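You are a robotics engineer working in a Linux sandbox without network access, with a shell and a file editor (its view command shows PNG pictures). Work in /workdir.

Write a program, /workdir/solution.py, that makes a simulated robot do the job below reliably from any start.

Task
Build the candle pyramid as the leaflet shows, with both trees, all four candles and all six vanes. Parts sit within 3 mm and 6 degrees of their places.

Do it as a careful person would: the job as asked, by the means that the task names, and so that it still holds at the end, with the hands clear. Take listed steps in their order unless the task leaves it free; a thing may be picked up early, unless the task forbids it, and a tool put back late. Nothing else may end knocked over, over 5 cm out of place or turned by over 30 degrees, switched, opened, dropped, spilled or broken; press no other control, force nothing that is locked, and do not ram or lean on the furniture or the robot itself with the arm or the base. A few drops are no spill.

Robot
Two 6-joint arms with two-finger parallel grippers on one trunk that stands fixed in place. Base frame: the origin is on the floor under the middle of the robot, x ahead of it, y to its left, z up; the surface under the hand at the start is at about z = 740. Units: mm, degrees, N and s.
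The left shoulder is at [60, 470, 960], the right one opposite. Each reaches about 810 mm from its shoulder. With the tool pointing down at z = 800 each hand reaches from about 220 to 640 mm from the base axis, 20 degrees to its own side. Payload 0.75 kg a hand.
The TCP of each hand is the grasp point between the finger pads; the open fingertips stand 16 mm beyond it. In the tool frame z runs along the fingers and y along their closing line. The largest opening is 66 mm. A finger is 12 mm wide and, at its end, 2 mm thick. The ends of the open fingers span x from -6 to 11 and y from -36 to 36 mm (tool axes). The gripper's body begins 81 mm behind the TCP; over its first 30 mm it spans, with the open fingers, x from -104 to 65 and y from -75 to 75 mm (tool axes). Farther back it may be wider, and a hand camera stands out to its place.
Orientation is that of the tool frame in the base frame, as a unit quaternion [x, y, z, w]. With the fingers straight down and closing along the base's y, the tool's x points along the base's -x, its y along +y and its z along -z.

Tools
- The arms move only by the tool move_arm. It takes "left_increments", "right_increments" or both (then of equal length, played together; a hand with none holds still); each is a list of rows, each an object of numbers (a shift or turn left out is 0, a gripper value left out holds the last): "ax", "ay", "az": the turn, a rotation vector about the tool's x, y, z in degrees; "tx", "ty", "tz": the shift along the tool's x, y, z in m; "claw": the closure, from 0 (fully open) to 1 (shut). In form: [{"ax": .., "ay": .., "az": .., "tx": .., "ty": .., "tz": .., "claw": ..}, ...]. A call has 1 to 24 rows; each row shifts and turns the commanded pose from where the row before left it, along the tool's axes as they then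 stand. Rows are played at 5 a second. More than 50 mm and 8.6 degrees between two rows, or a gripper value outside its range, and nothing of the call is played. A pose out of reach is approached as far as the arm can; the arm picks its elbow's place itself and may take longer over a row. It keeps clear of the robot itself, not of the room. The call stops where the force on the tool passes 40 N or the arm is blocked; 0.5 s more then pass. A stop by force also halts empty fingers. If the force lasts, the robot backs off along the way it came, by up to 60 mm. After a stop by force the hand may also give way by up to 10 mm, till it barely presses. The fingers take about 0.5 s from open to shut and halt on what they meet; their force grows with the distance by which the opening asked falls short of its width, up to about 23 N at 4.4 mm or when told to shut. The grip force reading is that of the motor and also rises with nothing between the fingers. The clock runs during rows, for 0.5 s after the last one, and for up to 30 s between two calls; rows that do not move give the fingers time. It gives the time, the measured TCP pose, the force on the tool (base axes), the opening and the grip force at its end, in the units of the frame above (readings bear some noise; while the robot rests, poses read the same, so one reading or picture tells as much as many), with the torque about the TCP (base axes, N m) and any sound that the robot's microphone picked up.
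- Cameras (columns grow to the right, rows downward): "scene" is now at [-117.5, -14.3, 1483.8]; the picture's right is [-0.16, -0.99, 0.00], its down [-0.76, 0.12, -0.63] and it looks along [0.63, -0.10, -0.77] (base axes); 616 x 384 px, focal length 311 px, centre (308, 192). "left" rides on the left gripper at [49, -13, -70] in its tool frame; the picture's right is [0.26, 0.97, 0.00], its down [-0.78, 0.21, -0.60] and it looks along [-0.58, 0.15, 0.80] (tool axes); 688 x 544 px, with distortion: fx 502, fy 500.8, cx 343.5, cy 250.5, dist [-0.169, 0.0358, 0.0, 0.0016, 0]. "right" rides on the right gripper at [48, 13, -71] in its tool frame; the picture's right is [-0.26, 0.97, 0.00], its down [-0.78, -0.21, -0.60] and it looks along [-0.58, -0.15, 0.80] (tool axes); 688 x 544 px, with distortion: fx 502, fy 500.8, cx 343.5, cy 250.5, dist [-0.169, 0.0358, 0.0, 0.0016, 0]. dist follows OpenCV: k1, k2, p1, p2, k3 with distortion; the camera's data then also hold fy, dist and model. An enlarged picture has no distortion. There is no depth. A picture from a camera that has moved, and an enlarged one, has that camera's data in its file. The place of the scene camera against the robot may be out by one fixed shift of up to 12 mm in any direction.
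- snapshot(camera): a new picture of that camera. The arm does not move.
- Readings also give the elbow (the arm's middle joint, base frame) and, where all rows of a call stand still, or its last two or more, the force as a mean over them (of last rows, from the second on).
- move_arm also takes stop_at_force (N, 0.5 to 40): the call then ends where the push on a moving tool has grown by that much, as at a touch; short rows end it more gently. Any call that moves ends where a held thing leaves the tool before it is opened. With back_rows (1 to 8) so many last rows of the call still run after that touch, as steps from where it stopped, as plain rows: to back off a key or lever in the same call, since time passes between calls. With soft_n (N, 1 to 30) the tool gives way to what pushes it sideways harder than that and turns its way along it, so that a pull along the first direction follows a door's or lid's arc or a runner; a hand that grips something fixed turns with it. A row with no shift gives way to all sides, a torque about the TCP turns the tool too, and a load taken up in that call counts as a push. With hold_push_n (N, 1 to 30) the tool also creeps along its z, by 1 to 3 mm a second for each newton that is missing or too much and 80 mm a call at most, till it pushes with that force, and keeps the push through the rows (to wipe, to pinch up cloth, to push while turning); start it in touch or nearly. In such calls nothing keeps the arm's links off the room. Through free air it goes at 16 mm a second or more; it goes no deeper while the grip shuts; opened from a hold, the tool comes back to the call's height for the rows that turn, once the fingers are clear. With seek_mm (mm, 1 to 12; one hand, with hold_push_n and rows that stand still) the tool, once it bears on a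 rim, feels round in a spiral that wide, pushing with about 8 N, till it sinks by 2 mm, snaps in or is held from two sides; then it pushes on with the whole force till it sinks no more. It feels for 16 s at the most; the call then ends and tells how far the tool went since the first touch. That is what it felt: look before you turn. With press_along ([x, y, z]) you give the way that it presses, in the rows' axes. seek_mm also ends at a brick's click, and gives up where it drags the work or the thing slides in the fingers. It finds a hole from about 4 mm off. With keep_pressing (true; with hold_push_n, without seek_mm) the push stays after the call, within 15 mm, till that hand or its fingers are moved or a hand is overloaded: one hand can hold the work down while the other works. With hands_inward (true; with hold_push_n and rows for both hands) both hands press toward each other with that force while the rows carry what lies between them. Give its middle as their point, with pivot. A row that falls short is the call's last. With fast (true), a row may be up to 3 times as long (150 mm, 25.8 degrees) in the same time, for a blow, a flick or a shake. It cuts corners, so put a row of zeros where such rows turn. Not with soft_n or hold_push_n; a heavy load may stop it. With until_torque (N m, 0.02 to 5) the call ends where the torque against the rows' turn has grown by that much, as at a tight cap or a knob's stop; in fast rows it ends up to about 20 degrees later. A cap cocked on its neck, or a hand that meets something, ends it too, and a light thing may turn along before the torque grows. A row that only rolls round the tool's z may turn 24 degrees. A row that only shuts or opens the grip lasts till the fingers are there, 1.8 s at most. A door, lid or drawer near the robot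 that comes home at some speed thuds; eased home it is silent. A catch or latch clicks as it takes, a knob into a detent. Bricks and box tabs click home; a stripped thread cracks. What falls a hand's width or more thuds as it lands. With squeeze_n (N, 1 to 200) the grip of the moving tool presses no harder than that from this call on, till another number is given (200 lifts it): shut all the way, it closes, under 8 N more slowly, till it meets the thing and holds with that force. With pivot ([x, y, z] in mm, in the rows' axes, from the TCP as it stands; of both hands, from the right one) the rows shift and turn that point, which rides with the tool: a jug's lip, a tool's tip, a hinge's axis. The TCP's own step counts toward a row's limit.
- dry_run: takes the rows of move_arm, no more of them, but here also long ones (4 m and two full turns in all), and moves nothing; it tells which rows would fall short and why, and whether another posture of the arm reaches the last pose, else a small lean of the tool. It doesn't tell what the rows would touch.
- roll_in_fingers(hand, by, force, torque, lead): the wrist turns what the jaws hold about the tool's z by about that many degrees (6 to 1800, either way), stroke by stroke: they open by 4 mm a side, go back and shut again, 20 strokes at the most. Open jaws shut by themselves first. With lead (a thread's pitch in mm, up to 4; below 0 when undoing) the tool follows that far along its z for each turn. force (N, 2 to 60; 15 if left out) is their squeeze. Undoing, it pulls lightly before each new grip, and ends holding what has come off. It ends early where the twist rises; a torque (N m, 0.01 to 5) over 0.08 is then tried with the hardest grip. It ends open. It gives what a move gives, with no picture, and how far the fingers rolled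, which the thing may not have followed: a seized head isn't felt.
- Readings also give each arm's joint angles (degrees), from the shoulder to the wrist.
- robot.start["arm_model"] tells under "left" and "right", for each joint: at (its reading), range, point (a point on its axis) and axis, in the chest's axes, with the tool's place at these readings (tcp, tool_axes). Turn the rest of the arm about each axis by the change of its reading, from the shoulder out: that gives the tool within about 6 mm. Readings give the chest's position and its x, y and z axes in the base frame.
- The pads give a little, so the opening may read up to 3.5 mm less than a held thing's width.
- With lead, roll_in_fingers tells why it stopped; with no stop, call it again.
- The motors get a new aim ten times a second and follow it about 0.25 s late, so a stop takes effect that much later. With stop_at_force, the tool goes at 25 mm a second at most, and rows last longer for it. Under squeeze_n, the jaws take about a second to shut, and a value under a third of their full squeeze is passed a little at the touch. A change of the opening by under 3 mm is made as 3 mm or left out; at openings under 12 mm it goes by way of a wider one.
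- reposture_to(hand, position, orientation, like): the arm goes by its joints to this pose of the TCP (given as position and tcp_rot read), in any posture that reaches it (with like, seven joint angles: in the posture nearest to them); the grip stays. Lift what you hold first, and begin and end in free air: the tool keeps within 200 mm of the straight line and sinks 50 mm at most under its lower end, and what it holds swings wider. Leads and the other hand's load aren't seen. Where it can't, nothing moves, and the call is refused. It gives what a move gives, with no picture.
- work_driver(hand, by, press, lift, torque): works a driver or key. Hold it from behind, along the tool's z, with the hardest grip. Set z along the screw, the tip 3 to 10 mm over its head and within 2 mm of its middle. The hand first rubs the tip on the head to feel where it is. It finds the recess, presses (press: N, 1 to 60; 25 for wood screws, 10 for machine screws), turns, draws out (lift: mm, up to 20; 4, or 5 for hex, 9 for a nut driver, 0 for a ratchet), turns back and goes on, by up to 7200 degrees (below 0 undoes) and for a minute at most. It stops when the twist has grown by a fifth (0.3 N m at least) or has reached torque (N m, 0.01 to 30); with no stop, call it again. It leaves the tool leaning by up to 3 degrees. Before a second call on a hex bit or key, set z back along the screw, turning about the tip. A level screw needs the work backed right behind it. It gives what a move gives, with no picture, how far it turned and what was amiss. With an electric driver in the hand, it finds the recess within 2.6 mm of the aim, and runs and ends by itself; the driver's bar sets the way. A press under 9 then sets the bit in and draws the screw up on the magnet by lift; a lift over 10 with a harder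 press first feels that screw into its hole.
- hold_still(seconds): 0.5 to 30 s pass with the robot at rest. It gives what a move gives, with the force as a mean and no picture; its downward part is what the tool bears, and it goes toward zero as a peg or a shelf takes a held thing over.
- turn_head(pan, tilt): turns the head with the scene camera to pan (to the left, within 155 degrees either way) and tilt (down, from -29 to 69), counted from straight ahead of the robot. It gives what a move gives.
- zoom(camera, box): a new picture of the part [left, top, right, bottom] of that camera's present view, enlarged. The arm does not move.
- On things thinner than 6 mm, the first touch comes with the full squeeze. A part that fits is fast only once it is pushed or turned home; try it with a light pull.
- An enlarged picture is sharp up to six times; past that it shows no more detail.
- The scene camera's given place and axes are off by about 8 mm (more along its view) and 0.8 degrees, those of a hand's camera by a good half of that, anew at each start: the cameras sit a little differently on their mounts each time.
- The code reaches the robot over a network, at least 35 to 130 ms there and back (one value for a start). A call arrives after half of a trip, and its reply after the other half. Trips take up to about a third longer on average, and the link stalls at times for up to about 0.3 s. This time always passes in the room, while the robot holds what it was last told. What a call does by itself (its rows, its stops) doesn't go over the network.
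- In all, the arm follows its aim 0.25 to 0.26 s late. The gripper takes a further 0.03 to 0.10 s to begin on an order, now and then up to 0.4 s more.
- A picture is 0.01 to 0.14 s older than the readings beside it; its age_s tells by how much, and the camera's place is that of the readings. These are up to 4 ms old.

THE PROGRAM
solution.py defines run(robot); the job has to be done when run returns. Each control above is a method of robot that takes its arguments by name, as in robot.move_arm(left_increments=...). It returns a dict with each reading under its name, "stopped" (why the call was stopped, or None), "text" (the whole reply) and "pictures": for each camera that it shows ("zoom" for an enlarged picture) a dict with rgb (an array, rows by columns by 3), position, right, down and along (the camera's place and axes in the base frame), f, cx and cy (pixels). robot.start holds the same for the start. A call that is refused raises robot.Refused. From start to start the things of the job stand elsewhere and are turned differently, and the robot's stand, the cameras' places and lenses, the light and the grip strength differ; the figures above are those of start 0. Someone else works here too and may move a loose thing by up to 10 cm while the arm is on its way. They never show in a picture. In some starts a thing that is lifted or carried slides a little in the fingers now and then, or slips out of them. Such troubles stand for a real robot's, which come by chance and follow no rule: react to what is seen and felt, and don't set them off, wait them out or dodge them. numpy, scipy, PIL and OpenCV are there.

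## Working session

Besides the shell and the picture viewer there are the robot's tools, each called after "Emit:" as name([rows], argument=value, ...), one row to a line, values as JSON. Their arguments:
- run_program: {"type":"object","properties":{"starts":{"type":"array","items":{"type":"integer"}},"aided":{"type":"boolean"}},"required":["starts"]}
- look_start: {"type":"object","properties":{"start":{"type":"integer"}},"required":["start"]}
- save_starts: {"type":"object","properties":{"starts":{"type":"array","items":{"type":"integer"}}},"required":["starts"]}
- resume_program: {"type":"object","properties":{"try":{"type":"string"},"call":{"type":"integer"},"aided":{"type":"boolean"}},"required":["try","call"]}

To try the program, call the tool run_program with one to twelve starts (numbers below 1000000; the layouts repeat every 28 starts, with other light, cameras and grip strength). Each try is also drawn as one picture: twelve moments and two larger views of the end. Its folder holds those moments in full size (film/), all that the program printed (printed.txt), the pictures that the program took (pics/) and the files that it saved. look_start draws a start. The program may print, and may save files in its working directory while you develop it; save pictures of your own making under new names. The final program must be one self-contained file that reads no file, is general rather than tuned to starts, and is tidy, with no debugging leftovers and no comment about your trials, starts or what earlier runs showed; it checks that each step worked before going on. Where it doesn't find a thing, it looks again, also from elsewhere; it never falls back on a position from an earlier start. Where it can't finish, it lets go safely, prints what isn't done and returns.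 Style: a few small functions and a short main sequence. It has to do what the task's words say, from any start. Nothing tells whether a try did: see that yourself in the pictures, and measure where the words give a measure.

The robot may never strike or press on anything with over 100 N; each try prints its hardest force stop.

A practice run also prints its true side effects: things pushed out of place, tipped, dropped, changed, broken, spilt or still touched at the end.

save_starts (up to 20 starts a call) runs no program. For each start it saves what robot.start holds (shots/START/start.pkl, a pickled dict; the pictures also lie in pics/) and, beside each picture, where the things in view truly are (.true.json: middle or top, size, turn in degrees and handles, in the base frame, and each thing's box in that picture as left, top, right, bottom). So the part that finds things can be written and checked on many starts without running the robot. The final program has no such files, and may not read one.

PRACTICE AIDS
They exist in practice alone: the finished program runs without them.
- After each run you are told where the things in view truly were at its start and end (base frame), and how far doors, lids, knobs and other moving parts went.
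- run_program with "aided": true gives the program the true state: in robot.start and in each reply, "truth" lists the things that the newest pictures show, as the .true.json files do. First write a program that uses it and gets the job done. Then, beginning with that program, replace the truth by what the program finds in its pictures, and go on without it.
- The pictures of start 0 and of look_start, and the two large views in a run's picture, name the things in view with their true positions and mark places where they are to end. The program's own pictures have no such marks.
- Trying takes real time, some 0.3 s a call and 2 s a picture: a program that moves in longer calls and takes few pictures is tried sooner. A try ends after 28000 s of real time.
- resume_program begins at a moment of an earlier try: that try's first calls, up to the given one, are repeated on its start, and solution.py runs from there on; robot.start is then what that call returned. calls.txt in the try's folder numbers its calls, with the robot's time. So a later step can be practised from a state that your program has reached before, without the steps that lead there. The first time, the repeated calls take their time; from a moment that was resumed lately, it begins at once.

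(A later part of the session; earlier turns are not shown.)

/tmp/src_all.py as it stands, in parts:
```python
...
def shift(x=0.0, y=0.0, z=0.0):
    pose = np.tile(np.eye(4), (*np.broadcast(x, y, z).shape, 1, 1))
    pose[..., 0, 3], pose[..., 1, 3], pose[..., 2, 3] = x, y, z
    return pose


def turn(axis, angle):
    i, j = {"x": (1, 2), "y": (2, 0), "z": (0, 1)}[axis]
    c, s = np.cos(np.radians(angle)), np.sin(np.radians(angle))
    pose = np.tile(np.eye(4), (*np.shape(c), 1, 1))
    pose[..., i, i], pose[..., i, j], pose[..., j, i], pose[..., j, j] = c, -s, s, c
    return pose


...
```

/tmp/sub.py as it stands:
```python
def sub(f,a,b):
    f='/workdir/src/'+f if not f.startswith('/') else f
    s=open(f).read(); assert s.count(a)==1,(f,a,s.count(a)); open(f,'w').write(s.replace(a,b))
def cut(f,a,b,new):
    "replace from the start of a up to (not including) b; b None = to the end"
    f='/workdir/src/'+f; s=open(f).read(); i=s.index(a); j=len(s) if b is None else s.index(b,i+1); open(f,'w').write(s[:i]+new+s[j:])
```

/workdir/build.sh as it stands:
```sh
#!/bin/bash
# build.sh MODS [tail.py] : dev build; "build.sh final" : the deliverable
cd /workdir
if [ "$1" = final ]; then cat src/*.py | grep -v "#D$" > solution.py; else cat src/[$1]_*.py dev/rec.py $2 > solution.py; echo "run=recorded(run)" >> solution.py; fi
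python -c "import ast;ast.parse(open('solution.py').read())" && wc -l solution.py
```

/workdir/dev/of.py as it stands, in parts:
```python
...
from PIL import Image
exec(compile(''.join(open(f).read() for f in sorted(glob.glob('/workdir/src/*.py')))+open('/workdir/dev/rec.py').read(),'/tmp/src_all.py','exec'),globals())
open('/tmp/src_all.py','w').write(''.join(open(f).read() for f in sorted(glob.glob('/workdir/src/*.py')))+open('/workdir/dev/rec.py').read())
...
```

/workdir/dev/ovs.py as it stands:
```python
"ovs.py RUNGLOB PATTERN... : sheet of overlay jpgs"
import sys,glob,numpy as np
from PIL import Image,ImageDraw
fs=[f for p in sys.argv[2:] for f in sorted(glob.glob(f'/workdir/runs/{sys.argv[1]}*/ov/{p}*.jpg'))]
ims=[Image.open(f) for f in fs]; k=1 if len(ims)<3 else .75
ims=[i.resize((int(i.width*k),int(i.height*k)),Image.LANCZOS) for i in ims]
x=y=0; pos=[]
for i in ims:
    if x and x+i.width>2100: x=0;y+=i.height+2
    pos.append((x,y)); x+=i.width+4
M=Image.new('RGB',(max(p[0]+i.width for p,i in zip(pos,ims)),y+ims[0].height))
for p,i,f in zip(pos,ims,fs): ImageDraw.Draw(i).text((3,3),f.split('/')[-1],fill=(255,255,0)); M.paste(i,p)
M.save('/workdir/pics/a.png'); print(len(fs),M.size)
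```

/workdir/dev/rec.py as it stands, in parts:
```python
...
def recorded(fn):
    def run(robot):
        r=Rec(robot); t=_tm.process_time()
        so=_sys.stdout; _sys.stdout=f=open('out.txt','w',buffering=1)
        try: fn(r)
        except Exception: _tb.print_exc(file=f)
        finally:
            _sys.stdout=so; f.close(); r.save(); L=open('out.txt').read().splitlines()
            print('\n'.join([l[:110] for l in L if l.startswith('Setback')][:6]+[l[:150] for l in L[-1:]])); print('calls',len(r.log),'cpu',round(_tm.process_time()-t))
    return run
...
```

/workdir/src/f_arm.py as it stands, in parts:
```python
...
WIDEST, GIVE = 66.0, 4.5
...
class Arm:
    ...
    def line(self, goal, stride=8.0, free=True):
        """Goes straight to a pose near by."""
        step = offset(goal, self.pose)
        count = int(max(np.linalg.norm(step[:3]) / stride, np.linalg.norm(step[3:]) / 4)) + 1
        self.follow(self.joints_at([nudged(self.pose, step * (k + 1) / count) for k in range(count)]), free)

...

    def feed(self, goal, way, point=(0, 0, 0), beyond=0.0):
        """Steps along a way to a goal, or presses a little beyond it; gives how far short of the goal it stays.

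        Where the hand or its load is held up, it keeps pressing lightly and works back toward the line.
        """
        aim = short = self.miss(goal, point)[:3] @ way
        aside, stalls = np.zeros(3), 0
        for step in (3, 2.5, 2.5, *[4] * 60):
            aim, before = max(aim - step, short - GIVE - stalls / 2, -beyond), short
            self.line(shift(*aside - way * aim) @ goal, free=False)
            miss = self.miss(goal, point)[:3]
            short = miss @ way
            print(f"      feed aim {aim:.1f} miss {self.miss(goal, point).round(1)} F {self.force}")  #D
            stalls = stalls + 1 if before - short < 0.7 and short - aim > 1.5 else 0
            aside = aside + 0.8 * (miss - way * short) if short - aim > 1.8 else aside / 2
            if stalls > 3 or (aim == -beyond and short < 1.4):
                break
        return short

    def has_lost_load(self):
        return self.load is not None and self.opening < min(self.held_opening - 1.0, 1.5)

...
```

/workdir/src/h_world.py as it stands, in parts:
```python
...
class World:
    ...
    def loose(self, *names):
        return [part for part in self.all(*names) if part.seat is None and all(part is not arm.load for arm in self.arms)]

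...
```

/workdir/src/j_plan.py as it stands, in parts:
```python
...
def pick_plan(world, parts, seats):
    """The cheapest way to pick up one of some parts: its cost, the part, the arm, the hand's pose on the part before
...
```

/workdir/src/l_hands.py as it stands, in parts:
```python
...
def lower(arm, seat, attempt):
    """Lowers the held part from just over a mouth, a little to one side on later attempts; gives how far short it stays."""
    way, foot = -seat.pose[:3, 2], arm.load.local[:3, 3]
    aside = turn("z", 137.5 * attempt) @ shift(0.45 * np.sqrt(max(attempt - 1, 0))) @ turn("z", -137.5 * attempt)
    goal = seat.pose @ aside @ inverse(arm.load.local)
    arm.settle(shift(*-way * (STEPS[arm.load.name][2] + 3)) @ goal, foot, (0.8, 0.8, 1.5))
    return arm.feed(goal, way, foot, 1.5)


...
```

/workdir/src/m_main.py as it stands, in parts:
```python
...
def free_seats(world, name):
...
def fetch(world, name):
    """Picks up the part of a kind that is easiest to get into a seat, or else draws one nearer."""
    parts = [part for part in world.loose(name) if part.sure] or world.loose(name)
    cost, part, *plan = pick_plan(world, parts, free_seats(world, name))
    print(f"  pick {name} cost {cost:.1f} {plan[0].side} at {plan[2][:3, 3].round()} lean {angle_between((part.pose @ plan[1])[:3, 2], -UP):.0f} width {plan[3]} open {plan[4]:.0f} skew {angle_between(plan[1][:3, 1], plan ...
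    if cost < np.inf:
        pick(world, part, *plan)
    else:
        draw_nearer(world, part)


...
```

```bash
cd /workdir/dev; cat > ed.py <<'E'
from sub import *
cut('f_arm.py','    def feed(self','    def has_lost_load','''    def feed(self, goal, way, point=(0, 0, 0), beyond=0.0, patience=3):
        """Steps along a way to a goal, or presses a little beyond it; gives how far short of the goal it stays.

        Where the hand or its load is held up, it keeps pressing lightly and works round the line in a small spiral.
        """
        aim = short = self.miss(goal, point)[:3] @ way
        aside, stalls = np.zeros(3), 0
        for step in (3, 2.5, 2.5, *[4] * 60):
            aim, before = max(aim - step, short - GIVE - min(stalls, 4) / 2, -beyond), short
            stir = 0.5 * np.sqrt(max(stalls - 1, 0)) * np.cross(way, turn("z", 137.5 * stalls)[:3, 0])
            self.line(shift(*aside + stir - way * aim) @ goal, free=False)
            miss = self.miss(goal, point)[:3]
            short = miss @ way
            print(f"      feed aim {aim:.1f} miss {self.miss(goal, point).round(1)} F {self.force}")  #D
            stalls = stalls + 1 if before - short < 0.7 and short - aim > 1.5 else 0
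            aside = aside + 0.7 * (miss + stir - way * short) if short - aim > 1.8 else aside / 2
            if stalls > (patience if short > 2.5 else 1) or (aim == -beyond and short < 1.4):
                break
        return short

''')
sub('l_hands.py','return arm.feed(goal, way, foot, 1.5)','return arm.feed(goal, way, foot, 5.0, 8)')
sub('m_main.py','''    parts = [part for part in world.loose(name) if part.sure] or world.loose(name)
    cost, part, *plan = pick_plan(world, parts, free_seats(world, name))''','''    loose, seats = world.loose(name), free_seats(world, name)
    in_the_way = [part for part in loose if any(np.linalg.norm(part.position - seat.position) < 25 for seat in seats)]
    cost, part, *plan = pick_plan(world, in_the_way or [part for part in loose if part.sure] or loose, seats)''')
sub('/workdir/dev/rec.py',"'cpu',round(_tm.process_time()-t))","'cpu',round(_tm.process_time()-t),'MB',__import__('resource').getrusage(0).ru_maxrss//1000)")
E
python ed.py; cat pl1.py pl3.py; python pl3.py
```

```text
from of import *
NAMES={'cross beam':'beam','turntable':'turntable','fan hub':'hub','little fir tree':'tree','slim candle':'candle','turned post':'post','centre shaft':'shaft'}
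def make(s):
    w,_,_=sit('025*/ov/0458'); w.things=[]; T=truth(s)
    for a in w.arms: a.true.shoulder=a.nominal.shoulder
    t=[t for t in T if t['name']=='pyramid base'][0]; w.add('base',shift(*t['centre'][:2],740)@turn('z',t['yaw']))
    C=[t for t in T if t['name']=='slim candle']; yaw=C[0]['yaw']; sh=[t for t in T if t['name']=='centre shaft']
    if len(C)==4: w.add('rack',shift(*np.mean([c['centre'][:2] for c in C],0),740)@turn('z',yaw))
    for t in T:
        if t['name'] in NAMES:
            b=w.add(NAMES[t['name']],np.eye(4)); R=turn('z',t['yaw'])
            if b.name=='tree' and t.get('tilt',0)>40: R=R@turn('y',t['tilt'])
            b.pose=shift(*t['centre'])@R@shift(*-b.middle)
            if b.name!='tree' and t.get('tilt',0)<3: b.pose=shift(z=t['foot_top_z'][0]-b.position[2])@b.pose
    return w
def seat_all(w,name):
    for p,s in zip(w.all(name),free_seats(w,name)): p.parent,p.local,p.seat=s.parent,s.local,s
if __name__=='__main__':
  for s in range(int(sys.argv[1]),28,2):
    w=make(s); out=[]
    for name in list(STEPS)[:7]:
        r=[]
        for p in w.all(name):
          for seats in ([free_seats(w,name)] if name!='candle' else [[x] for x in free_seats(w,name)][len(r):len(r)+1]):
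            g=Grips(name); T_=g.turned.reshape(-1,4,4); c0=min(station(a,p.pose@T_,np.resize(g.widths,len(T_)),35,w.fixed(p),np.resize(g.drawbacks,len(T_)))[0].min() for a in w.arms); c=pick_plan(w,[p],seats)[0] if c0<np.inf else c0
            r.append((c0,c))
        bad=[f'{a:.1f}/{b:.1f}' for a,b in r if b>2.5]
        if bad: out.append(name+' '+' '.join(bad))
        if len(w.all(name))<COUNTS[name]: out.append(name+'?'); w.add(name,shift(0,0,0))
        seat_all(w,name)
    p=w.add('vane',shift(0,0,0)); g=Grips('vane'); top=np.abs(g.widths-11.8)<.1
    c=np.min([[placing(w,a,p,[x],g.poses[top],g.widths[top])[0].min() for x in free_seats(w,'vane')] for a in w.arms],0)
    print(s,'; '.join(out),'| slots',c.round(1),flush=True)
from pl1 import *
def desc(g): return f"{g[:3,3].round()} lean {angle_between(g[:3,2],-UP):.0f}"
for s in [1,13,17,18,19,23,26,27,7,11,15,10][int(sys.argv[1])::2]:
    w=make(s)
    for n in ('turntable','tree','post'): seat_all(w,n)
    g=Grips('candle'); p=w.all('candle')[0]; res=[]
    for x in free_seats(w,'candle'):
        on=next(onward_costs(w,p,[x])); res.append((min(c.min() for c in on.values()),x,on))
    c,x,on=best(res); out=f"{s} cup: "+' '.join(f"{a.side[0]} d{np.linalg.norm((x.position-a.true.shoulder[:3,3])[:2]):.0f} {on[a].min():.1f} {desc(g.poses[on[a].argmin()])};" for a in w.arms)
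    r=pick_plan(w,w.all('candle'),[x]); out+=f" pick {r[0]:.1f} {r[2].side[0]} {desc(r[3])}"
    seat_all(w,'candle'); r=pick_plan(w,w.all('beam'),free_seats(w,'beam')); print(out,f"| beam {r[0]:.1f} {r[2].side[0]} {desc(r[3])}",flush=True)Traceback (most recent call last):
  File "/workdir/dev/pl3.py", line 3, in <module>
    for s in [1,13,17,18,19,23,26,27,7,11,15,10][int(sys.argv[1])::2]:
                                                     ~~~~~~~~^^^
IndexError: list index out of range
```

```bash
cd /workdir/dev; (OMP_NUM_THREADS=1 python pl3.py 0 > /tmp/o0 2>&1 & OMP_NUM_THREADS=1 python pl3.py 1 > /tmp/o1 2>&1; wait); cat /tmp/o0 /tmp/o1; cd ..; ./build.sh a-m
```

```text
1 cup: l d689 0.0 [ 0.  0. 56.] lean 60; r d725 1.6 [-8.  0. 64.] lean 45; pick 3.7 r [ 4.  1. 60.] lean 45 | beam 7.0 r [83. -1. 15.] lean 38
17 cup: l d756 inf [ 0.  0. 10.] lean 0; r d663 0.0 [ 0.  0. 56.] lean 45; pick 0.8 r [ 0.  0. 56.] lean 60 | beam 5.8 r [83. -1. 12.] lean 38
19 cup: l d665 0.0 [ 0.  0. 42.] lean 45; r d751 inf [ 0.  0. 10.] lean 0; pick 1.6 l [-4. -4. 59.] lean 60 | beam 8.0 r [-75.  -3.  15.] lean 38
26 cup: l d713 1.2 [-4.  0. 60.] lean 45; r d652 0.0 [ 0.  0. 42.] lean 45; pick 0.8 r [ 0.  0. 56.] lean 60 | beam 9.8 r [-70.  -1.  19.] lean 38
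7 cup: l d579 0.0 [ 0.  0. 42.] lean 0; r d590 0.0 [ 0.  0. 42.] lean 15; pick 0.0 r [ 0.  0. 42.] lean 15 | beam 3.5 r [-53.   0.  13.] lean 30
15 cup: l d540 0.0 [ 0.  0. 42.] lean 0; r d566 0.0 [ 0.  0. 42.] lean 0; pick 0.0 r [ 0.  0. 42.] lean 15 | beam 3.2 r [28.  0. 17.] lean 15
13 cup: l d673 0.0 [ 0.  0. 56.] lean 45; r d653 0.0 [ 0.  0. 56.] lean 45; pick 0.8 r [ 0.  0. 56.] lean 60 | beam 8.8 l [-83.  -1.  15.] lean 38
18 cup: l d727 0.6 [-10.   0.  62.] lean 60; r d688 1.1 [-4.  0. 60.] lean 45; pick 1.8 r [ 3. -1. 61.] lean 30 | beam inf l [2. 0. 7.] lean 60
23 cup: l d747 inf [ 0.  0. 10.] lean 0; r d756 inf [ 0.  0. 10.] lean 0; pick inf l [ 0.  0. 10.] lean 0 | beam inf l [2. 0. 7.] lean 60
27 cup: l d663 0.0 [ 0.  0. 56.] lean 45; r d637 0.0 [ 0.  0. 42.] lean 30; pick 0.1 r [ 0.  0. 56.] lean 15 | beam 7.6 r [-81.   2.  15.] lean 38
11 cup: l d705 1.2 [-8.  0. 64.] lean 45; r d659 0.0 [ 0.  0. 56.] lean 45; pick 0.8 r [ 0.  0. 56.] lean 60 | beam 2.7 r [ 3.  0. 17.] lean 30
10 cup: l d675 0.1 [-8.  0. 64.] lean 45; r d623 0.0 [ 0.  0. 42.] lean 30; pick 0.1 r [ 0.  0. 56.] lean 15 | beam 0.2 r [ 2.  0. 11.] lean 45
2315 solution.py
```

Emit:
run_program(starts=[58,59,60,61])

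```text
start 58: the program ran to its end; ended at 1989 s after 1277 calls; force stops 0; side effects: none; picture: runs/032_start58/film.png
truly, at the start (base frame, mm): pyramid base middle [479.0, -38.0, 760.0], turned 2.0 degrees; slim candle middle [277.0, -232.0, 783.0], turned -92.0 degrees; slim candle middle [275.0, -298.0, 783.0], turned -92.0 degrees; slim candle middle [273.0, -364.0, 783.0], turned -92.0 degrees; slim candle middle [270.0, -430.0, 783.0], turned -92.0 degrees; turntable middle [272.0, -26.0, 763.0], turned 93.0 degrees; little fir tree middle [395.0, -373.0, 780.0], turned 49.0 degrees; little fir tree middle [457.0, -220.0, 780.0], turned 58.0 degrees; turned post middle [443.0, -363.0, 806.0], turned -92.0 degrees; turned post middle [441.0, -411.0, 806.0], turned -92.0 degrees; cross beam middle [379.0, -520.0, 752.0], turned -104.0 degrees; centre shaft middle [439.0, -459.0, 810.0], turned -92.0 degrees; fan hub middle [509.0, -499.0, 771.0], turned -59.0 degrees; fan vane middle [570.0, 208.0, 753.0], turned -131.0 degrees; fan vane middle [225.0, 183.0, 751.0], turned 123.0 degrees; fan vane middle [411.0, 144.0, 754.0], turned -11.0 degrees
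truly, at the end (base frame, mm): pyramid base middle [479.0, -38.0, 760.0], turned 2.0 degrees; slim candle middle [412.0, -111.0, 796.0], turned -133.0 degrees; slim candle middle [406.0, 30.0, 796.0], turned 17.0 degrees; turntable middle [479.0, -38.0, 784.0], turned 1.0 degrees; little fir tree middle [479.0, -4.0, 800.0], turned 173.0 degrees; turned post middle [404.0, -41.0, 816.0], turned 3.0 degrees; cross beam middle [479.0, -38.0, 864.0], turned -178.0 degrees; fan hub middle [479.0, -40.0, 914.0], turned 7.0 degrees; fan vane middle [438.0, 14.0, 912.0], turned 127.0 degrees; fan vane middle [408.0, 525.0, 754.0], turned 93.0 degrees; fan vane middle [518.0, -94.0, 910.0], turned -54.0 degrees; fan vane middle [452.0, -102.0, 909.0], turned -113.0 degrees; fan vane middle [412.0, -48.0, 910.0], turned -172.0 degrees; fan vane middle [546.0, -32.0, 912.0], turned 6.0 degrees; parts board middle [404.0, -342.0, 754.0], turned -92.0 degrees
Setback: the fingers did not close on the vane as expected
Setback: the vane is no longer where it was
Setback: the vane is no longer where it was
Setback: the vane is no longer where it was
Setback: the vane is no longer where it was
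Setback: the vane is no longer where it was
      feed aim -3.0 miss [-0.4 -0.6  2.4 -0.2  0.  -0.3] F [-3.8 -0.5  4.4]
calls 1278 cpu 389 MB 1710

start 59: the program ran to its end; ended at 1847 s after 1109 calls; force stops 0; side effects: none; picture: runs/032_start59/film.png
truly, at the start (base frame, mm): pyramid base middle [400.0, -38.0, 760.0], turned -88.0 degrees; slim candle middle [339.0, -236.0, 783.0], turned -90.0 degrees; slim candle middle [339.0, -302.0, 783.0], turned -90.0 degrees; slim candle middle [340.0, -368.0, 783.0], turned -90.0 degrees; slim candle middle [340.0, -434.0, 783.0], turned -90.0 degrees; turntable middle [504.0, -267.0, 771.0], turned -90.0 degrees; little fir tree middle [263.0, -390.0, 772.0], turned 31.0 degrees; little fir tree middle [609.0, -546.0, 752.0], turned 176.0 degrees; turned post middle [510.0, -360.0, 806.0], turned -90.0 degrees; turned post middle [510.0, -408.0, 806.0], turned -90.0 degrees; cross beam middle [600.0, -261.0, 761.0], turned 95.0 degrees; centre shaft middle [510.0, -456.0, 810.0], turned -90.0 degrees; fan hub middle [393.0, -446.0, 773.0], turned -9.0 degrees; fan vane middle [364.0, 478.0, 752.0], turned -157.0 degrees; fan vane middle [298.0, 275.0, 765.0], turned 173.0 degrees; fan vane middle [616.0, 93.0, 752.0], turned 77.0 degrees
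truly, at the end (base frame, mm): pyramid base middle [401.0, -38.0, 760.0], turned -88.0 degrees; slim candle middle [327.0, 30.0, 796.0], turned 138.0 degrees; slim candle middle [474.0, -105.0, 796.0], turned 107.0 degrees; slim candle middle [333.0, -111.0, 796.0], turned -176.0 degrees; slim candle middle [468.0, 35.0, 796.0], turned 32.0 degrees; turntable middle [401.0, -38.0, 784.0], turned -85.0 degrees; little fir tree middle [367.0, -41.0, 800.0], turned -96.0 degrees; little fir tree middle [435.0, -35.0, 800.0], turned 47.0 degrees; turned post middle [397.0, 37.0, 816.0], turned 34.0 degrees; turned post middle [404.0, -113.0, 816.0], turned 93.0 degrees; cross beam middle [400.0, -38.0, 864.0], turned 92.0 degrees; centre shaft middle [401.0, -38.0, 848.0], turned 95.0 degrees; fan hub middle [400.0, -38.0, 914.0], turned 30.0 degrees; fan vane middle [342.0, -71.0, 911.0], turned -150.0 degrees; fan vane middle [342.0, -4.0, 911.0], turned 150.0 degrees; fan vane middle [400.0, -105.0, 912.0], turned -90.0 degrees
Setback: the fingers did not close on the vane as expected
Setback: the fingers did not close on the vane as expected
The pyramid is built.
calls 1110 cpu 356 MB 1601

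start 60: the program ran to its end; ended at 1512 s after 937 calls; force stops 0; side effects: none; picture: runs/032_start60/film.png
truly, at the start (base frame, mm): pyramid base middle [426.0, -53.0, 760.0], turned -91.0 degrees; slim candle middle [298.0, -255.0, 783.0], turned -90.0 degrees; slim candle middle [298.0, -321.0, 783.0], turned -90.0 degrees; slim candle middle [298.0, -387.0, 783.0], turned -90.0 degrees; slim candle middle [298.0, -453.0, 783.0], turned -90.0 degrees; turntable middle [463.0, -287.0, 771.0], turned -90.0 degrees; little fir tree middle [349.0, -329.0, 780.0], turned -86.0 degrees; little fir tree middle [413.0, -397.0, 780.0], turned -25.0 degrees; turned post middle [468.0, -380.0, 806.0], turned -90.0 degrees; turned post middle [468.0, -428.0, 806.0], turned -90.0 degrees; cross beam middle [593.0, -484.0, 755.0], turned -53.0 degrees; centre shaft middle [468.0, -476.0, 810.0], turned -90.0 degrees; fan hub middle [458.0, -575.0, 765.0], turned 32.0 degrees; fan vane middle [293.0, 372.0, 763.0], turned -123.0 degrees; fan vane middle [341.0, 262.0, 768.0], turned -1.0 degrees; fan vane middle [303.0, 164.0, 761.0], turned 27.0 degrees
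truly, at the end (base frame, mm): pyramid base middle [426.0, -53.0, 760.0], turned -91.0 degrees; slim candle middle [358.0, 20.0, 796.0], turned 135.0 degrees; slim candle middle [354.0, -121.0, 796.0], turned 180.0 degrees; slim candle middle [495.0, -125.0, 796.0], turned 135.0 degrees; slim candle middle [499.0, 16.0, 796.0], turned 75.0 degrees; turntable middle [426.0, -53.0, 784.0], turned -96.0 degrees; little fir tree middle [392.0, -49.0, 800.0], turned -69.0 degrees; little fir tree middle [460.0, -56.0, 800.0], turned 30.0 degrees; turned post middle [428.0, 23.0, 816.0], turned -44.0 degrees; turned post middle [424.0, -128.0, 816.0], turned 88.0 degrees; cross beam middle [426.0, -52.0, 864.0], turned 89.0 degrees; centre shaft middle [426.0, -52.0, 848.0], turned 85.0 degrees; fan hub middle [426.0, -52.0, 914.0], turned 90.0 degrees; fan vane middle [425.0, 16.0, 910.0], turned 90.0 degrees; fan vane middle [485.0, -84.0, 912.0], turned -28.0 degrees; fan vane middle [368.0, -16.0, 910.0], turned 148.0 degrees
The pyramid is built.
calls 938 cpu 294 MB 1707

start 61: the program ran to its end; ended at 2041 s after 1171 calls; force stops 0; side effects: none; picture: runs/032_start61/film.png
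truly, at the start (base frame, mm): pyramid base middle [517.0, -58.0, 760.0], turned 8.0 degrees; slim candle middle [348.0, -255.0, 783.0], turned -90.0 degrees; slim candle middle [348.0, -321.0, 783.0], turned -90.0 degrees; slim candle middle [348.0, -387.0, 783.0], turned -90.0 degrees; slim candle middle [348.0, -453.0, 783.0], turned -90.0 degrees; turntable middle [462.0, -557.0, 763.0], turned -89.0 degrees; little fir tree middle [693.0, -387.0, 772.0], turned 33.0 degrees; little fir tree middle [493.0, -290.0, 780.0], turned 117.0 degrees; turned post middle [518.0, -380.0, 806.0], turned -90.0 degrees; turned post middle [518.0, -428.0, 806.0], turned -90.0 degrees; cross beam middle [568.0, -431.0, 754.0], turned -87.0 degrees; centre shaft middle [518.0, -476.0, 810.0], turned -90.0 degrees; fan hub middle [425.0, -452.0, 773.0], turned 4.0 degrees; fan vane middle [385.0, 308.0, 765.0], turned 146.0 degrees; fan vane middle [412.0, 216.0, 755.0], turned -1.0 degrees; fan vane middle [412.0, 153.0, 768.0], turned 4.0 degrees
truly, at the end (base frame, mm): pyramid base middle [448.0, -62.0, 760.0], turned 8.0 degrees; slim candle middle [368.0, -1.0, 796.0], turned 140.0 degrees; slim candle middle [387.0, -142.0, 796.0], turned -155.0 degrees; slim candle middle [527.0, -123.0, 796.0], turned 67.0 degrees; slim candle middle [508.0, 17.0, 796.0], turned -126.0 degrees; turntable middle [447.0, -63.0, 784.0], turned 13.0 degrees; little fir tree middle [439.0, -29.0, 800.0], turned -17.0 degrees; little fir tree middle [455.0, -95.0, 800.0], turned -67.0 degrees; turned post middle [522.0, -52.0, 816.0], turned 7.0 degrees; turned post middle [373.0, -72.0, 816.0], turned -175.0 degrees; cross beam middle [448.0, -63.0, 864.0], turned 8.0 degrees; centre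 shaft middle [447.0, -63.0, 848.0], turned 141.0 degrees; fan hub middle [447.0, -64.0, 914.0], turned 75.0 degrees; fan vane middle [382.0, -80.0, 911.0], turned -166.0 degrees; fan vane middle [510.0, -7.0, 762.0], turned -140.0 degrees; fan vane middle [513.0, -48.0, 911.0], turned 13.0 degrees
Setback: no hand can take the vane where it lies
Setback: no hand can take the vane where it lies
Setback: no hand can take the vane where it lies
Setback: no hand can take the vane where it lies
Setback: no hand can take the vane where it lies
Setback: no hand can take the vane where it lies
Not finished: a vane could not be set in. Still to be set in: 2 x vane
calls 1172 cpu 447 MB 1695
```

```bash
cd /workdir; ls -l --time-style=full-iso runs/032_*/out.txt runs/032_*/state_calibrated.pkl | awk '{print $7,$9}'; cat > dev/v.sh <<'E'
#!/bin/bash
# v.sh RUNGLOB FROMPATTERN [N] : condensed log
grep -v "^      feed" /workdir/runs/$1*/out.txt | sed -n "/$2/,\$p" | grep -v "inspect .* share 0.[6-9]" | sed -e 's/  */ /g' -e 's/\[ /[/g' -e 's/ \]/]/g' | head -${3:-60} | cut -c1-150
E
cat > dev/b.sh <<'E'
#!/bin/bash
# b.sh RUNGLOB : only the notable lines
for d in /workdir/runs/$1*; do echo "== $(basename $d)"; awk '/ try /{t=$1" "$3"@"$5} /Setback|Not fin|hook|fixture|gone|Error|built/{print t": "$0} /attempt [1-9]/{print t": "$0} /pick .* cost (inf|[1-9][0-9]\.)/{print t": "$0} /in hand share 0.[0-5]/{print t": "$0} /standoff share 0.[0-5]/{print t": "$0} /release share 0.[0-6]/{print t": "$0} /inspect .* share 0.[0-5]/{print t": "$0}' $d/out.txt | sed -e 's/  */ /g' -e 's/\[ /[/g' | cut -c1-130 | head -${2:-25}; done
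E
chmod +x dev/*.sh; dev/b.sh 032
```

```text
06:33:30.659650592 runs/032_start58/out.txt
06:08:39.095717577 runs/032_start58/state_calibrated.pkl
06:31:29.431656036 runs/032_start59/out.txt
06:09:05.859716375 runs/032_start59/state_calibrated.pkl
06:27:36.371666503 runs/032_start60/out.txt
06:09:09.119716228 runs/032_start60/state_calibrated.pkl
06:35:15.059645904 runs/032_start61/out.txt
06:09:48.007714482 runs/032_start61/state_calibrated.pkl
== 032_start58
vane 1@788: Setback: the fingers did not close on the vane as expected
vane 1@954: pick vane cost 17.8 left at [22. 16. 7.] lean 43 width 13.2 open 21 skew 0
vane 1@954: standoff share 0.35 moved [-0. 0. -0. 0.1 -0.2 0. ]
vane 1@954: Setback: the vane is no longer where it was
vane 2@958: pick vane cost 17.9 left at [22. 16. 7.] lean 45 width 13.2 open 21 skew 0
vane 2@958: standoff share 0.36 moved [-0. -0.1 -0.1 0.3 -0.5 0.1]
vane 2@958: Setback: the vane is no longer where it was
vane 3@976: pick vane cost 18.0 left at [22. 16. 7.] lean 46 width 13.2 open 21 skew 0
vane 3@976: standoff share 0.34 moved [-0.1 -0.1 -0.1 0.5 -0.7 0.1]
vane 3@976: Setback: the vane is no longer where it was
vane 4@994: pick vane cost 17.9 left at [22. 16. 7.] lean 45 width 13.2 open 21 skew 0
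vane 4@994: standoff share 0.32 moved [-0. -0.1 -0.1 0.3 -0.4 0. ]
vane 4@994: Setback: the vane is no longer where it was
vane 5@1012: pick vane cost 17.8 left at [22. 16. 7.] lean 44 width 13.2 open 21 skew 0
vane 5@1012: standoff share 0.39 moved [-0. -0.1 -0.1 0.3 -0.4 0.1]
vane 5@1012: Setback: the vane is no longer where it was
vane 6@1030: pick vane cost 17.8 left at [22. 16. 7.] lean 45 width 13.2 open 21 skew 0
vane 6@1030: standoff share 0.27 moved [-0.1 -0.1 -0. 0.3 -0.6 0.1]
vane 6@1030: Setback: the vane is no longer where it was
vane 7@1048: pick vane cost 17.9 left at [22. 16. 7.] lean 45 width 13.2 open 21 skew 0
vane 7@1048: standoff share 0.35 moved [-0.1 -0.1 -0.1 0.4 -0.6 0.1]
vane 7@1048: Setback: the vane is no longer where it was
vane 8@1067: pick vane cost 17.8 left at [22. 16. 7.] lean 45 width 13.2 open 21 skew 0
vane 8@1067: standoff share 0.32 moved [-0. -0.1 -0.1 0.3 -0.4 0.1]
vane 8@1067: Setback: the vane is no longer where it was
== 032_start59
candle 1@413: fixture rack [86, 162, 163, 162] moved [-2.2 -0.9 0.4 -0.1 0.1 0.2]
shaft 1@506: attempt 1 short 0.5
vane 1@750: Setback: the fingers did not close on the vane as expected
vane 1@867: pick vane cost inf left at [6. 0. 10.] lean 77 width 11.8 open 0 skew 0
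vane 1@867: hook left at [621. 55. 764.] lean 40 pull [-46. 31. -0.]
vane 2@885: pick vane cost inf left at [6. 0. 10.] lean 75 width 11.8 open 0 skew 0
vane 2@885: hook left at [581. 71. 756.] lean 40 pull [-45. 31. -0.]
vane 1@962: pick vane cost inf left at [6. 0. 10.] lean 60 width 11.8 open 0 skew 0
vane 1@962: hook left at [368. 165. 767.] lean 28 pull [-38. 40. -0.]
vane 2@976: pick vane cost 15.0 left at [7. 0. 19.] lean 47 width 11.8 open 28 skew 0
vane 2@976: Setback: the fingers did not close on the vane as expected
vane 3@1014: fixture tray [8, 113, 114, 110] moved [-8. 12.5 -0.2 0. 0.2 -2.2]
vane 3@1014: The pyramid is built.
== 032_start60
candle 1@402: fixture rack [38, 159, 157, 156] moved [-4. -2. 1. -0.1 0. 0.6]
vane 1@713: after release share 0.57 off seat [-0.7 0.3 -1.5 -0.4 0.2 1. ]
vane 1@860: The pyramid is built.
== 032_start61
: fixture base [12, 237, 236, 237] moved [-69.9 -4.3 0.1 -0. 0.1 -0.9]
candle 1@428: fixture rack [87, 196, 196, 194] moved [-2. -0.7 0.2 -0.1 -0. 0.2]
vane 1@915: pick vane cost 12.3 left at [22. 0. 22.] lean 28 width 11.8 open 28 skew 0
vane 1@915: in hand share 0.59 moved [-3.5 0.6 -2.2 0.9 -0.3 0.1] opening 10.8
vane 1@915: in hand share 0.57 moved [-0. 1. -4.7 3.9 1.6 -0.7] opening 10.8
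vane 1@915: inspect vane share 0.53 hits 146 off [-1.1 0.4 0.3 3.9 -0.5 -1.6]
vane 1@915: inspect vane share 0.10 hits 25 off [0.2 -0.1 -0.5 -0.1 -0.7 2.2]
vane 1@915: inspect vane share 0.06 hits 15 off [-0.5 0.6 -1.4 1.6 2. -1.3]
vane 1@915: gone vane -201 0.17 at [396. -21. 913.]
vane 1@915: gone vane -1593 0.01 at [495. -111. 908.]
vane 1@1033: pick vane cost inf left at [6. 0. 10.] lean 120 width 11.8 open 0 skew 0
vane 1@1033: Setback: no hand can take the vane where it lies
vane 2@1050: pick vane cost inf left at [6. 0. 10.] lean 120 width 11.8 open 0 skew 0
vane 2@1050: Setback: no hand can take the vane where it lies
vane 3@1074: pick vane cost inf left at [6. 0. 10.] lean 120 width 11.8 open 0 skew 0
vane 3@1074: Setback: no hand can take the vane where it lies
vane 4@1089: pick vane cost inf left at [6. 0. 10.] lean 120 width 11.8 open 0 skew 0
vane 4@1089: Setback: no hand can take the vane where it lies
vane 5@1099: pick vane cost inf left at [6. 0. 10.] lean 120 width 11.8 open 0 skew 0
vane 5@1099: Setback: no hand can take the vane where it lies
vane 6@1108: pick vane cost inf left at [6. 0. 10.] lean 120 width 11.8 open 0 skew 0
vane 6@1108: Setback: no hand can take the vane where it lies
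vane 7@1117: pick vane cost inf left at [6. 0. 10.] lean 120 width 11.8 open 0 skew 0
vane 7@1117: Setback: no hand can take the vane where it lies
vane 8@1126: pick vane cost inf left at [6. 0. 10.] lean 120 width 11.8 open 0 skew 0
```

```bash
cd /workdir; dev/v.sh 032_start61 "STATE hub1" 90 | grep -v "identify vane share 0.9\|meeting\|aim all"; cd dev; python ovs.py 032_start61 '0[89]*seated_vane' '10*seated_vane'
```

```text
STATE hub1 call 626
vane try 1 call 636 cpu 162
 identify vane share 0.87 merit 857/582 at [570.3 268.1 759.9] tilt 75
 identify vane share 0.87 merit 752/514 at [577.8 438.4 751.] tilt 77
 pick vane cost 2.1 left at [16. -0. 16.] lean 32 width 11.8 open 28 skew 0
 standoff share 0.78 moved [-0. 0.1 -0.1 -0. 0.1 0.]
 grasp miss [-0.2 -0.5 1. -0. -0. -0.1] opening 10.8 width 11.8
 in hand share 0.87 moved [-0.3 0.2 0.4 0.2 -0.1 -0.1] opening 10.8
 place cost 1.9 left open 28
 in hand share 0.78 moved [1. -0.1 0.6 -0.1 -1. -0.2] opening 10.8
 attempt 0 short -0.6
 after release share 0.99 off seat [0.1 -0.2 1.1 -1.3 -0.5 -0.7]
STATE vane1 call 698
vane try 1 call 698 cpu 204
 pick vane cost 2.4 left at [7. 0. 20.] lean 28 width 11.8 open 28 skew 0
 standoff share 1.00 moved [0. -0.1 -0. 0.1 -0. 0.1]
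 grasp miss [-0.4 0.8 0.3 -0.1 -0. -0.] opening 10.8 width 11.8
 in hand share 0.76 moved [-0.2 -0.1 0.4 -0.9 -1.1 0.2] opening 10.8
 place cost 2.5 left open 28
 in hand share 0.72 moved [0.1 -0.1 -0. 0.1 1.3 -0.2] opening 10.8
 attempt 0 short -0.9
 after release share 0.95 off seat [-0.2 -0.1 0.3 2. 2.2 1.7]
STATE vane2 call 731
vane try 1 call 731 cpu 214
 pick vane cost 3.8 left at [82. -12. 0.] lean 41 width 2.7 open 19 skew 0
 standoff share 0.85 moved [0.3 -0.4 0.1 3.3 -3. 1.5]
 grasp miss [-0.4 -0.3 -1.4 -0.2 0.2 0.1] opening 1.8 width 2.7
 in hand share 0.79 moved [-0.5 0.5 1.9 0.6 1. 0.] opening 1.8
 pass cost 3.9 direct inf (array([22., 0., 16.]), array([420., 240., 940.]))
 in hand share 0.66 moved [0.3 -0.6 -0.7 0.3 0.4 0.1] opening 1.8
 grasp miss [-0.9 -1.3 3.7 -0.5 -0.4 0.1] opening 10.9 width 11.8
 in hand share 0.88 moved [-2.5 0.3 2.3 0.7 0.2 0.3] opening 10.8
 place cost 0.4 right open 28
 in hand share 0.62 moved [0.4 0.2 -0.7 -0.7 0.2 0.2] opening 10.8
 attempt 0 short -1.8
 after release share 0.90 off seat [-0.4 -0.1 0.3 0. 3.2 -0.9]
STATE vane3 call 789
vane try 1 call 789 cpu 235
 pick vane cost 4.8 left at [78. -12. 0.] lean 47 width 2.7 open 19 skew 0
 standoff share 0.83 moved [-0.3 0.6 0.6 -0.5 2.1 -0.7]
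 grasp miss [-0.7 -0.1 0.8 -0.1 -0.1 -0.3] opening 1.8 width 2.7
 in hand share 0.90 moved [0.9 -0.1 0.3 0.1 -0.3 0.2] opening 1.8
 pass cost 3.7 direct inf (array([16., -0., 15.]), array([360., 80., 1010.]))
 in hand share 0.79 moved [0.2 0.2 -0.6 -0.2 0.1 -1.1] opening 1.8
 grasp miss [-0.4 -0.6 0.6 -0.1 -0.1 0.1] opening 10.8 width 11.8
 in hand share 0.72 moved [0.5 0.2 -0.5 0.3 -0.2 0.6] opening 10.8
 place cost 0.2 right open 28
 in hand share 0.83 moved [0.1 -0. 1.1 0.1 -3.6 -0.3] opening 10.8
 attempt 0 short -1.1
 after release share 0.96 off seat [0.1 -0. 0.5 0.9 -1.2 1.]
STATE vane4 call 847
vane try 1 call 847 cpu 251
 pick vane cost 8.6 left at [16. -0. 13.] lean 28 width 11.8 open 28 skew 0
 standoff share 1.00 moved [0. 0. 0. 0.1 0. 0.]
 grasp miss [-0.6 0.4 -1.6 -0.1 0.1 -0.1] opening 10.9 width 11.8
 in hand share 0.68 moved [1.4 0.1 0.9 0.2 -1.5 -0.3] opening 10.9
 pass cost 9.0 direct inf (array([82., 1., 7.]), array([360., 160., 870.]))
 in hand share 0.83 moved [-0.1 0.2 -0. 0.7 1.6 -0.1] opening 10.9
 grasp miss [0. 0. 0.7 0.1 -0.3 -0.] opening 1.8 width 2.7
 in hand share 0.80 moved [-0.9 0.2 -0.4 0. -0. -0.4] opening 1.8
 pass cost inf direct 5.5 []
 place cost 5.5 right open 19
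 in hand share 0.69 moved [3.7 0. 8.2 0.1 -4.4 0.] opening 1.8
 attempt 0 short -4.5
 after release share 0.95 off seat [-0.6 0.1 0.9 0.9 -0.3 -0.3]
STATE vane5 call 915
vane try 1 call 915 cpu 265
 pick vane cost 12.3 left at [22. 0. 22.] lean 28 width 11.8 open 28 skew 0
 standoff share 0.92 moved [0. -0.2 0. -0.2 -0. 0.4]
 grasp miss [-0.3 -0.2 -1. 0.1 0.1 -0.1] opening 10.8 width 11.8
 in hand share 0.95 moved [-0.8 -0.3 -0.7 -0.6 0.1 -0.3] opening 10.8
 pass cost 12.8 direct inf (array([7., -0., -7.]), array([360., 240., 1010.]))
 in hand share 0.59 moved [-3.5 0.6 -2.2 0.9 -0.3 0.1] opening 10.8
 grasp miss [-1. -0.3 0.8 0.2 -0.4 -0.1] opening 10.8 width 11.8
 in hand share 0.62 moved [-1.2 -1. 3.2 -2.9 -1.5 -0.5] opening 10.8
 pass cost 8.7 direct inf (array([81., 2., 7.]), array([420., 160., 940.]))
 in hand share 0.57 moved [-0. 1. -4.7 3.9 1.6 -0.7] opening 10.8
3 (2044, 722)
```

View /workdir/pics/a.png

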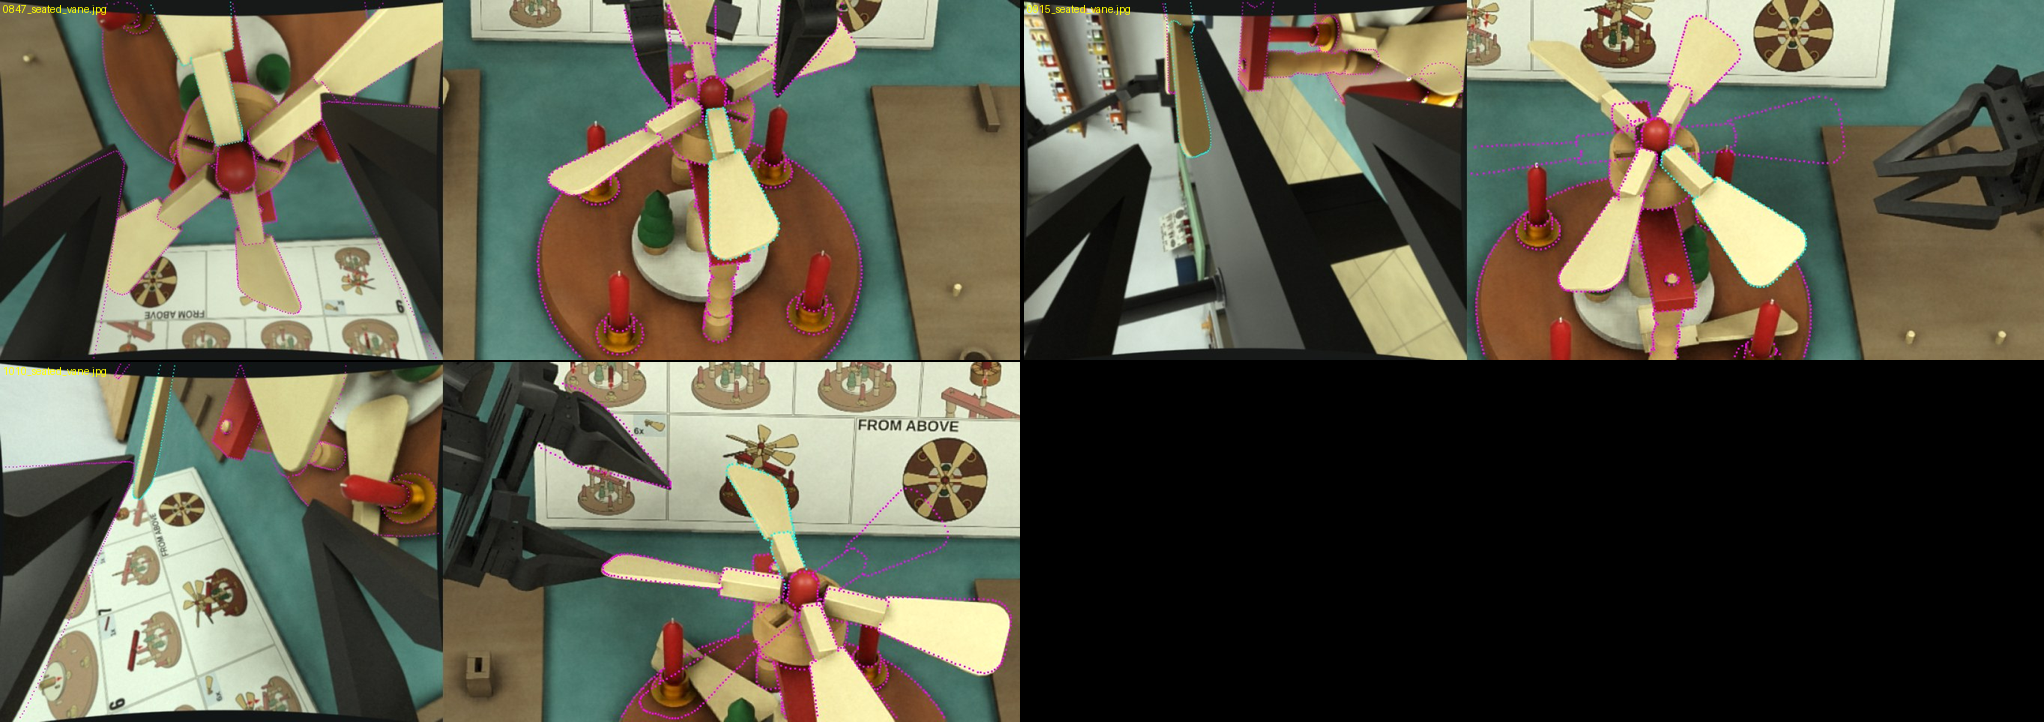

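```bash
cd /workdir/dev; ls ../runs/032_start61/ov/*.jpg | sed 's/.*\///' | awk '$0>"0840" && $0<"1010"' | tr '\n' ' '; grep -B14 -A3 "attempt 0 short -4.5" ../runs/032_start61/out.txt | cut -c1-170; python ovs.py 032_start61 '08[5-9]*aim' '09*aim' '088*grip'
```

```text
0847_seated_vane.jpg 0852_standoff_vane.jpg 0863_grip_vane.jpg 0871_grip_vane.jpg 0871_meeting_vane.jpg 0883_grip_vane.jpg 0889_aim_vane.jpg 0889_grip_vane.jpg 0915_seated_vane.jpg 0920_standoff_vane.jpg 0932_grip_vane.jpg 0938_grip_vane.jpg 0938_meeting_vane.jpg 0951_grip_vane.jpg 0960_grip_vane.jpg 0960_meeting_vane.jpg 0973_grip_vane.jpg 0978_aim_vane.jpg 0978_grip_vane.jpg       feed aim 18.1 miss [  0.1   0.2 -22.   -0.6   0.4  -0.2] F [-3.2  0.6 12. ]
      feed aim 17.0 miss [ -0.3  -0.1 -22.1  -0.8   0.4  -0.1] F [ 1.5 -1.6 10.4]
      feed aim 16.6 miss [ -0.1   0.1 -21.9  -0.8   0.4  -0.1] F [6.3 2.3 5.9]
      feed aim 15.9 miss [  0.3  -0.  -21.8  -0.8   0.5  -0.2] F [ 1.5 -0.6 11.5]
      feed aim 15.3 miss [  0.1  -0.1 -21.5  -0.9   0.5  -0.2] F [-1.5 -1.5 11. ]
      feed aim 15.0 miss [  0.1  -0.1 -21.4  -0.9   0.5  -0.2] F [-1.9 -1.1 11.3]
      feed aim 14.9 miss [  0.1  -0.1 -19.3  -0.8   0.5  -0.2] F [-3.5 -1.1 10.1]
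      feed aim 14.8 miss [  0.3  -0.  -19.9  -0.7   0.6  -0.2] F [5.5 1.2 2. ]
      feed aim 14.9 miss [ 0.2  2.6 -9.7  0.4 -1.1  0.4] F [-4.4 -2.   8.4]
      feed aim 10.9 miss [-2.3  1.5 -9.6 -0.1 -0.6  0.4] F [-0.9 -1.3  6.5]
      feed aim 6.9 miss [-2.7  1.8 -6.4 -0.2 -0.1  0.3] F [1.1 0.1 7.6]
      feed aim 2.9 miss [-1.8  2.  -1.9 -0.2  0.1  0.2] F [ 2.3 -0.6  8.6]
      feed aim -1.1 miss [-1.8  1.9  1.2 -0.3  0.4  0.1] F [ 0.5 -1.2  9.5]
      feed aim -5.0 miss [-0.8  1.2  4.5 -0.2  0.1  0. ] F [-0.1 -1.3  8.3]
   attempt 0 short -4.5
   after release share 0.95 off seat [-0.6  0.1  0.9  0.9 -0.3 -0.3]
STATE vane5 call 915
vane try 1 call 915 cpu 265
4 (2044, 722)
```

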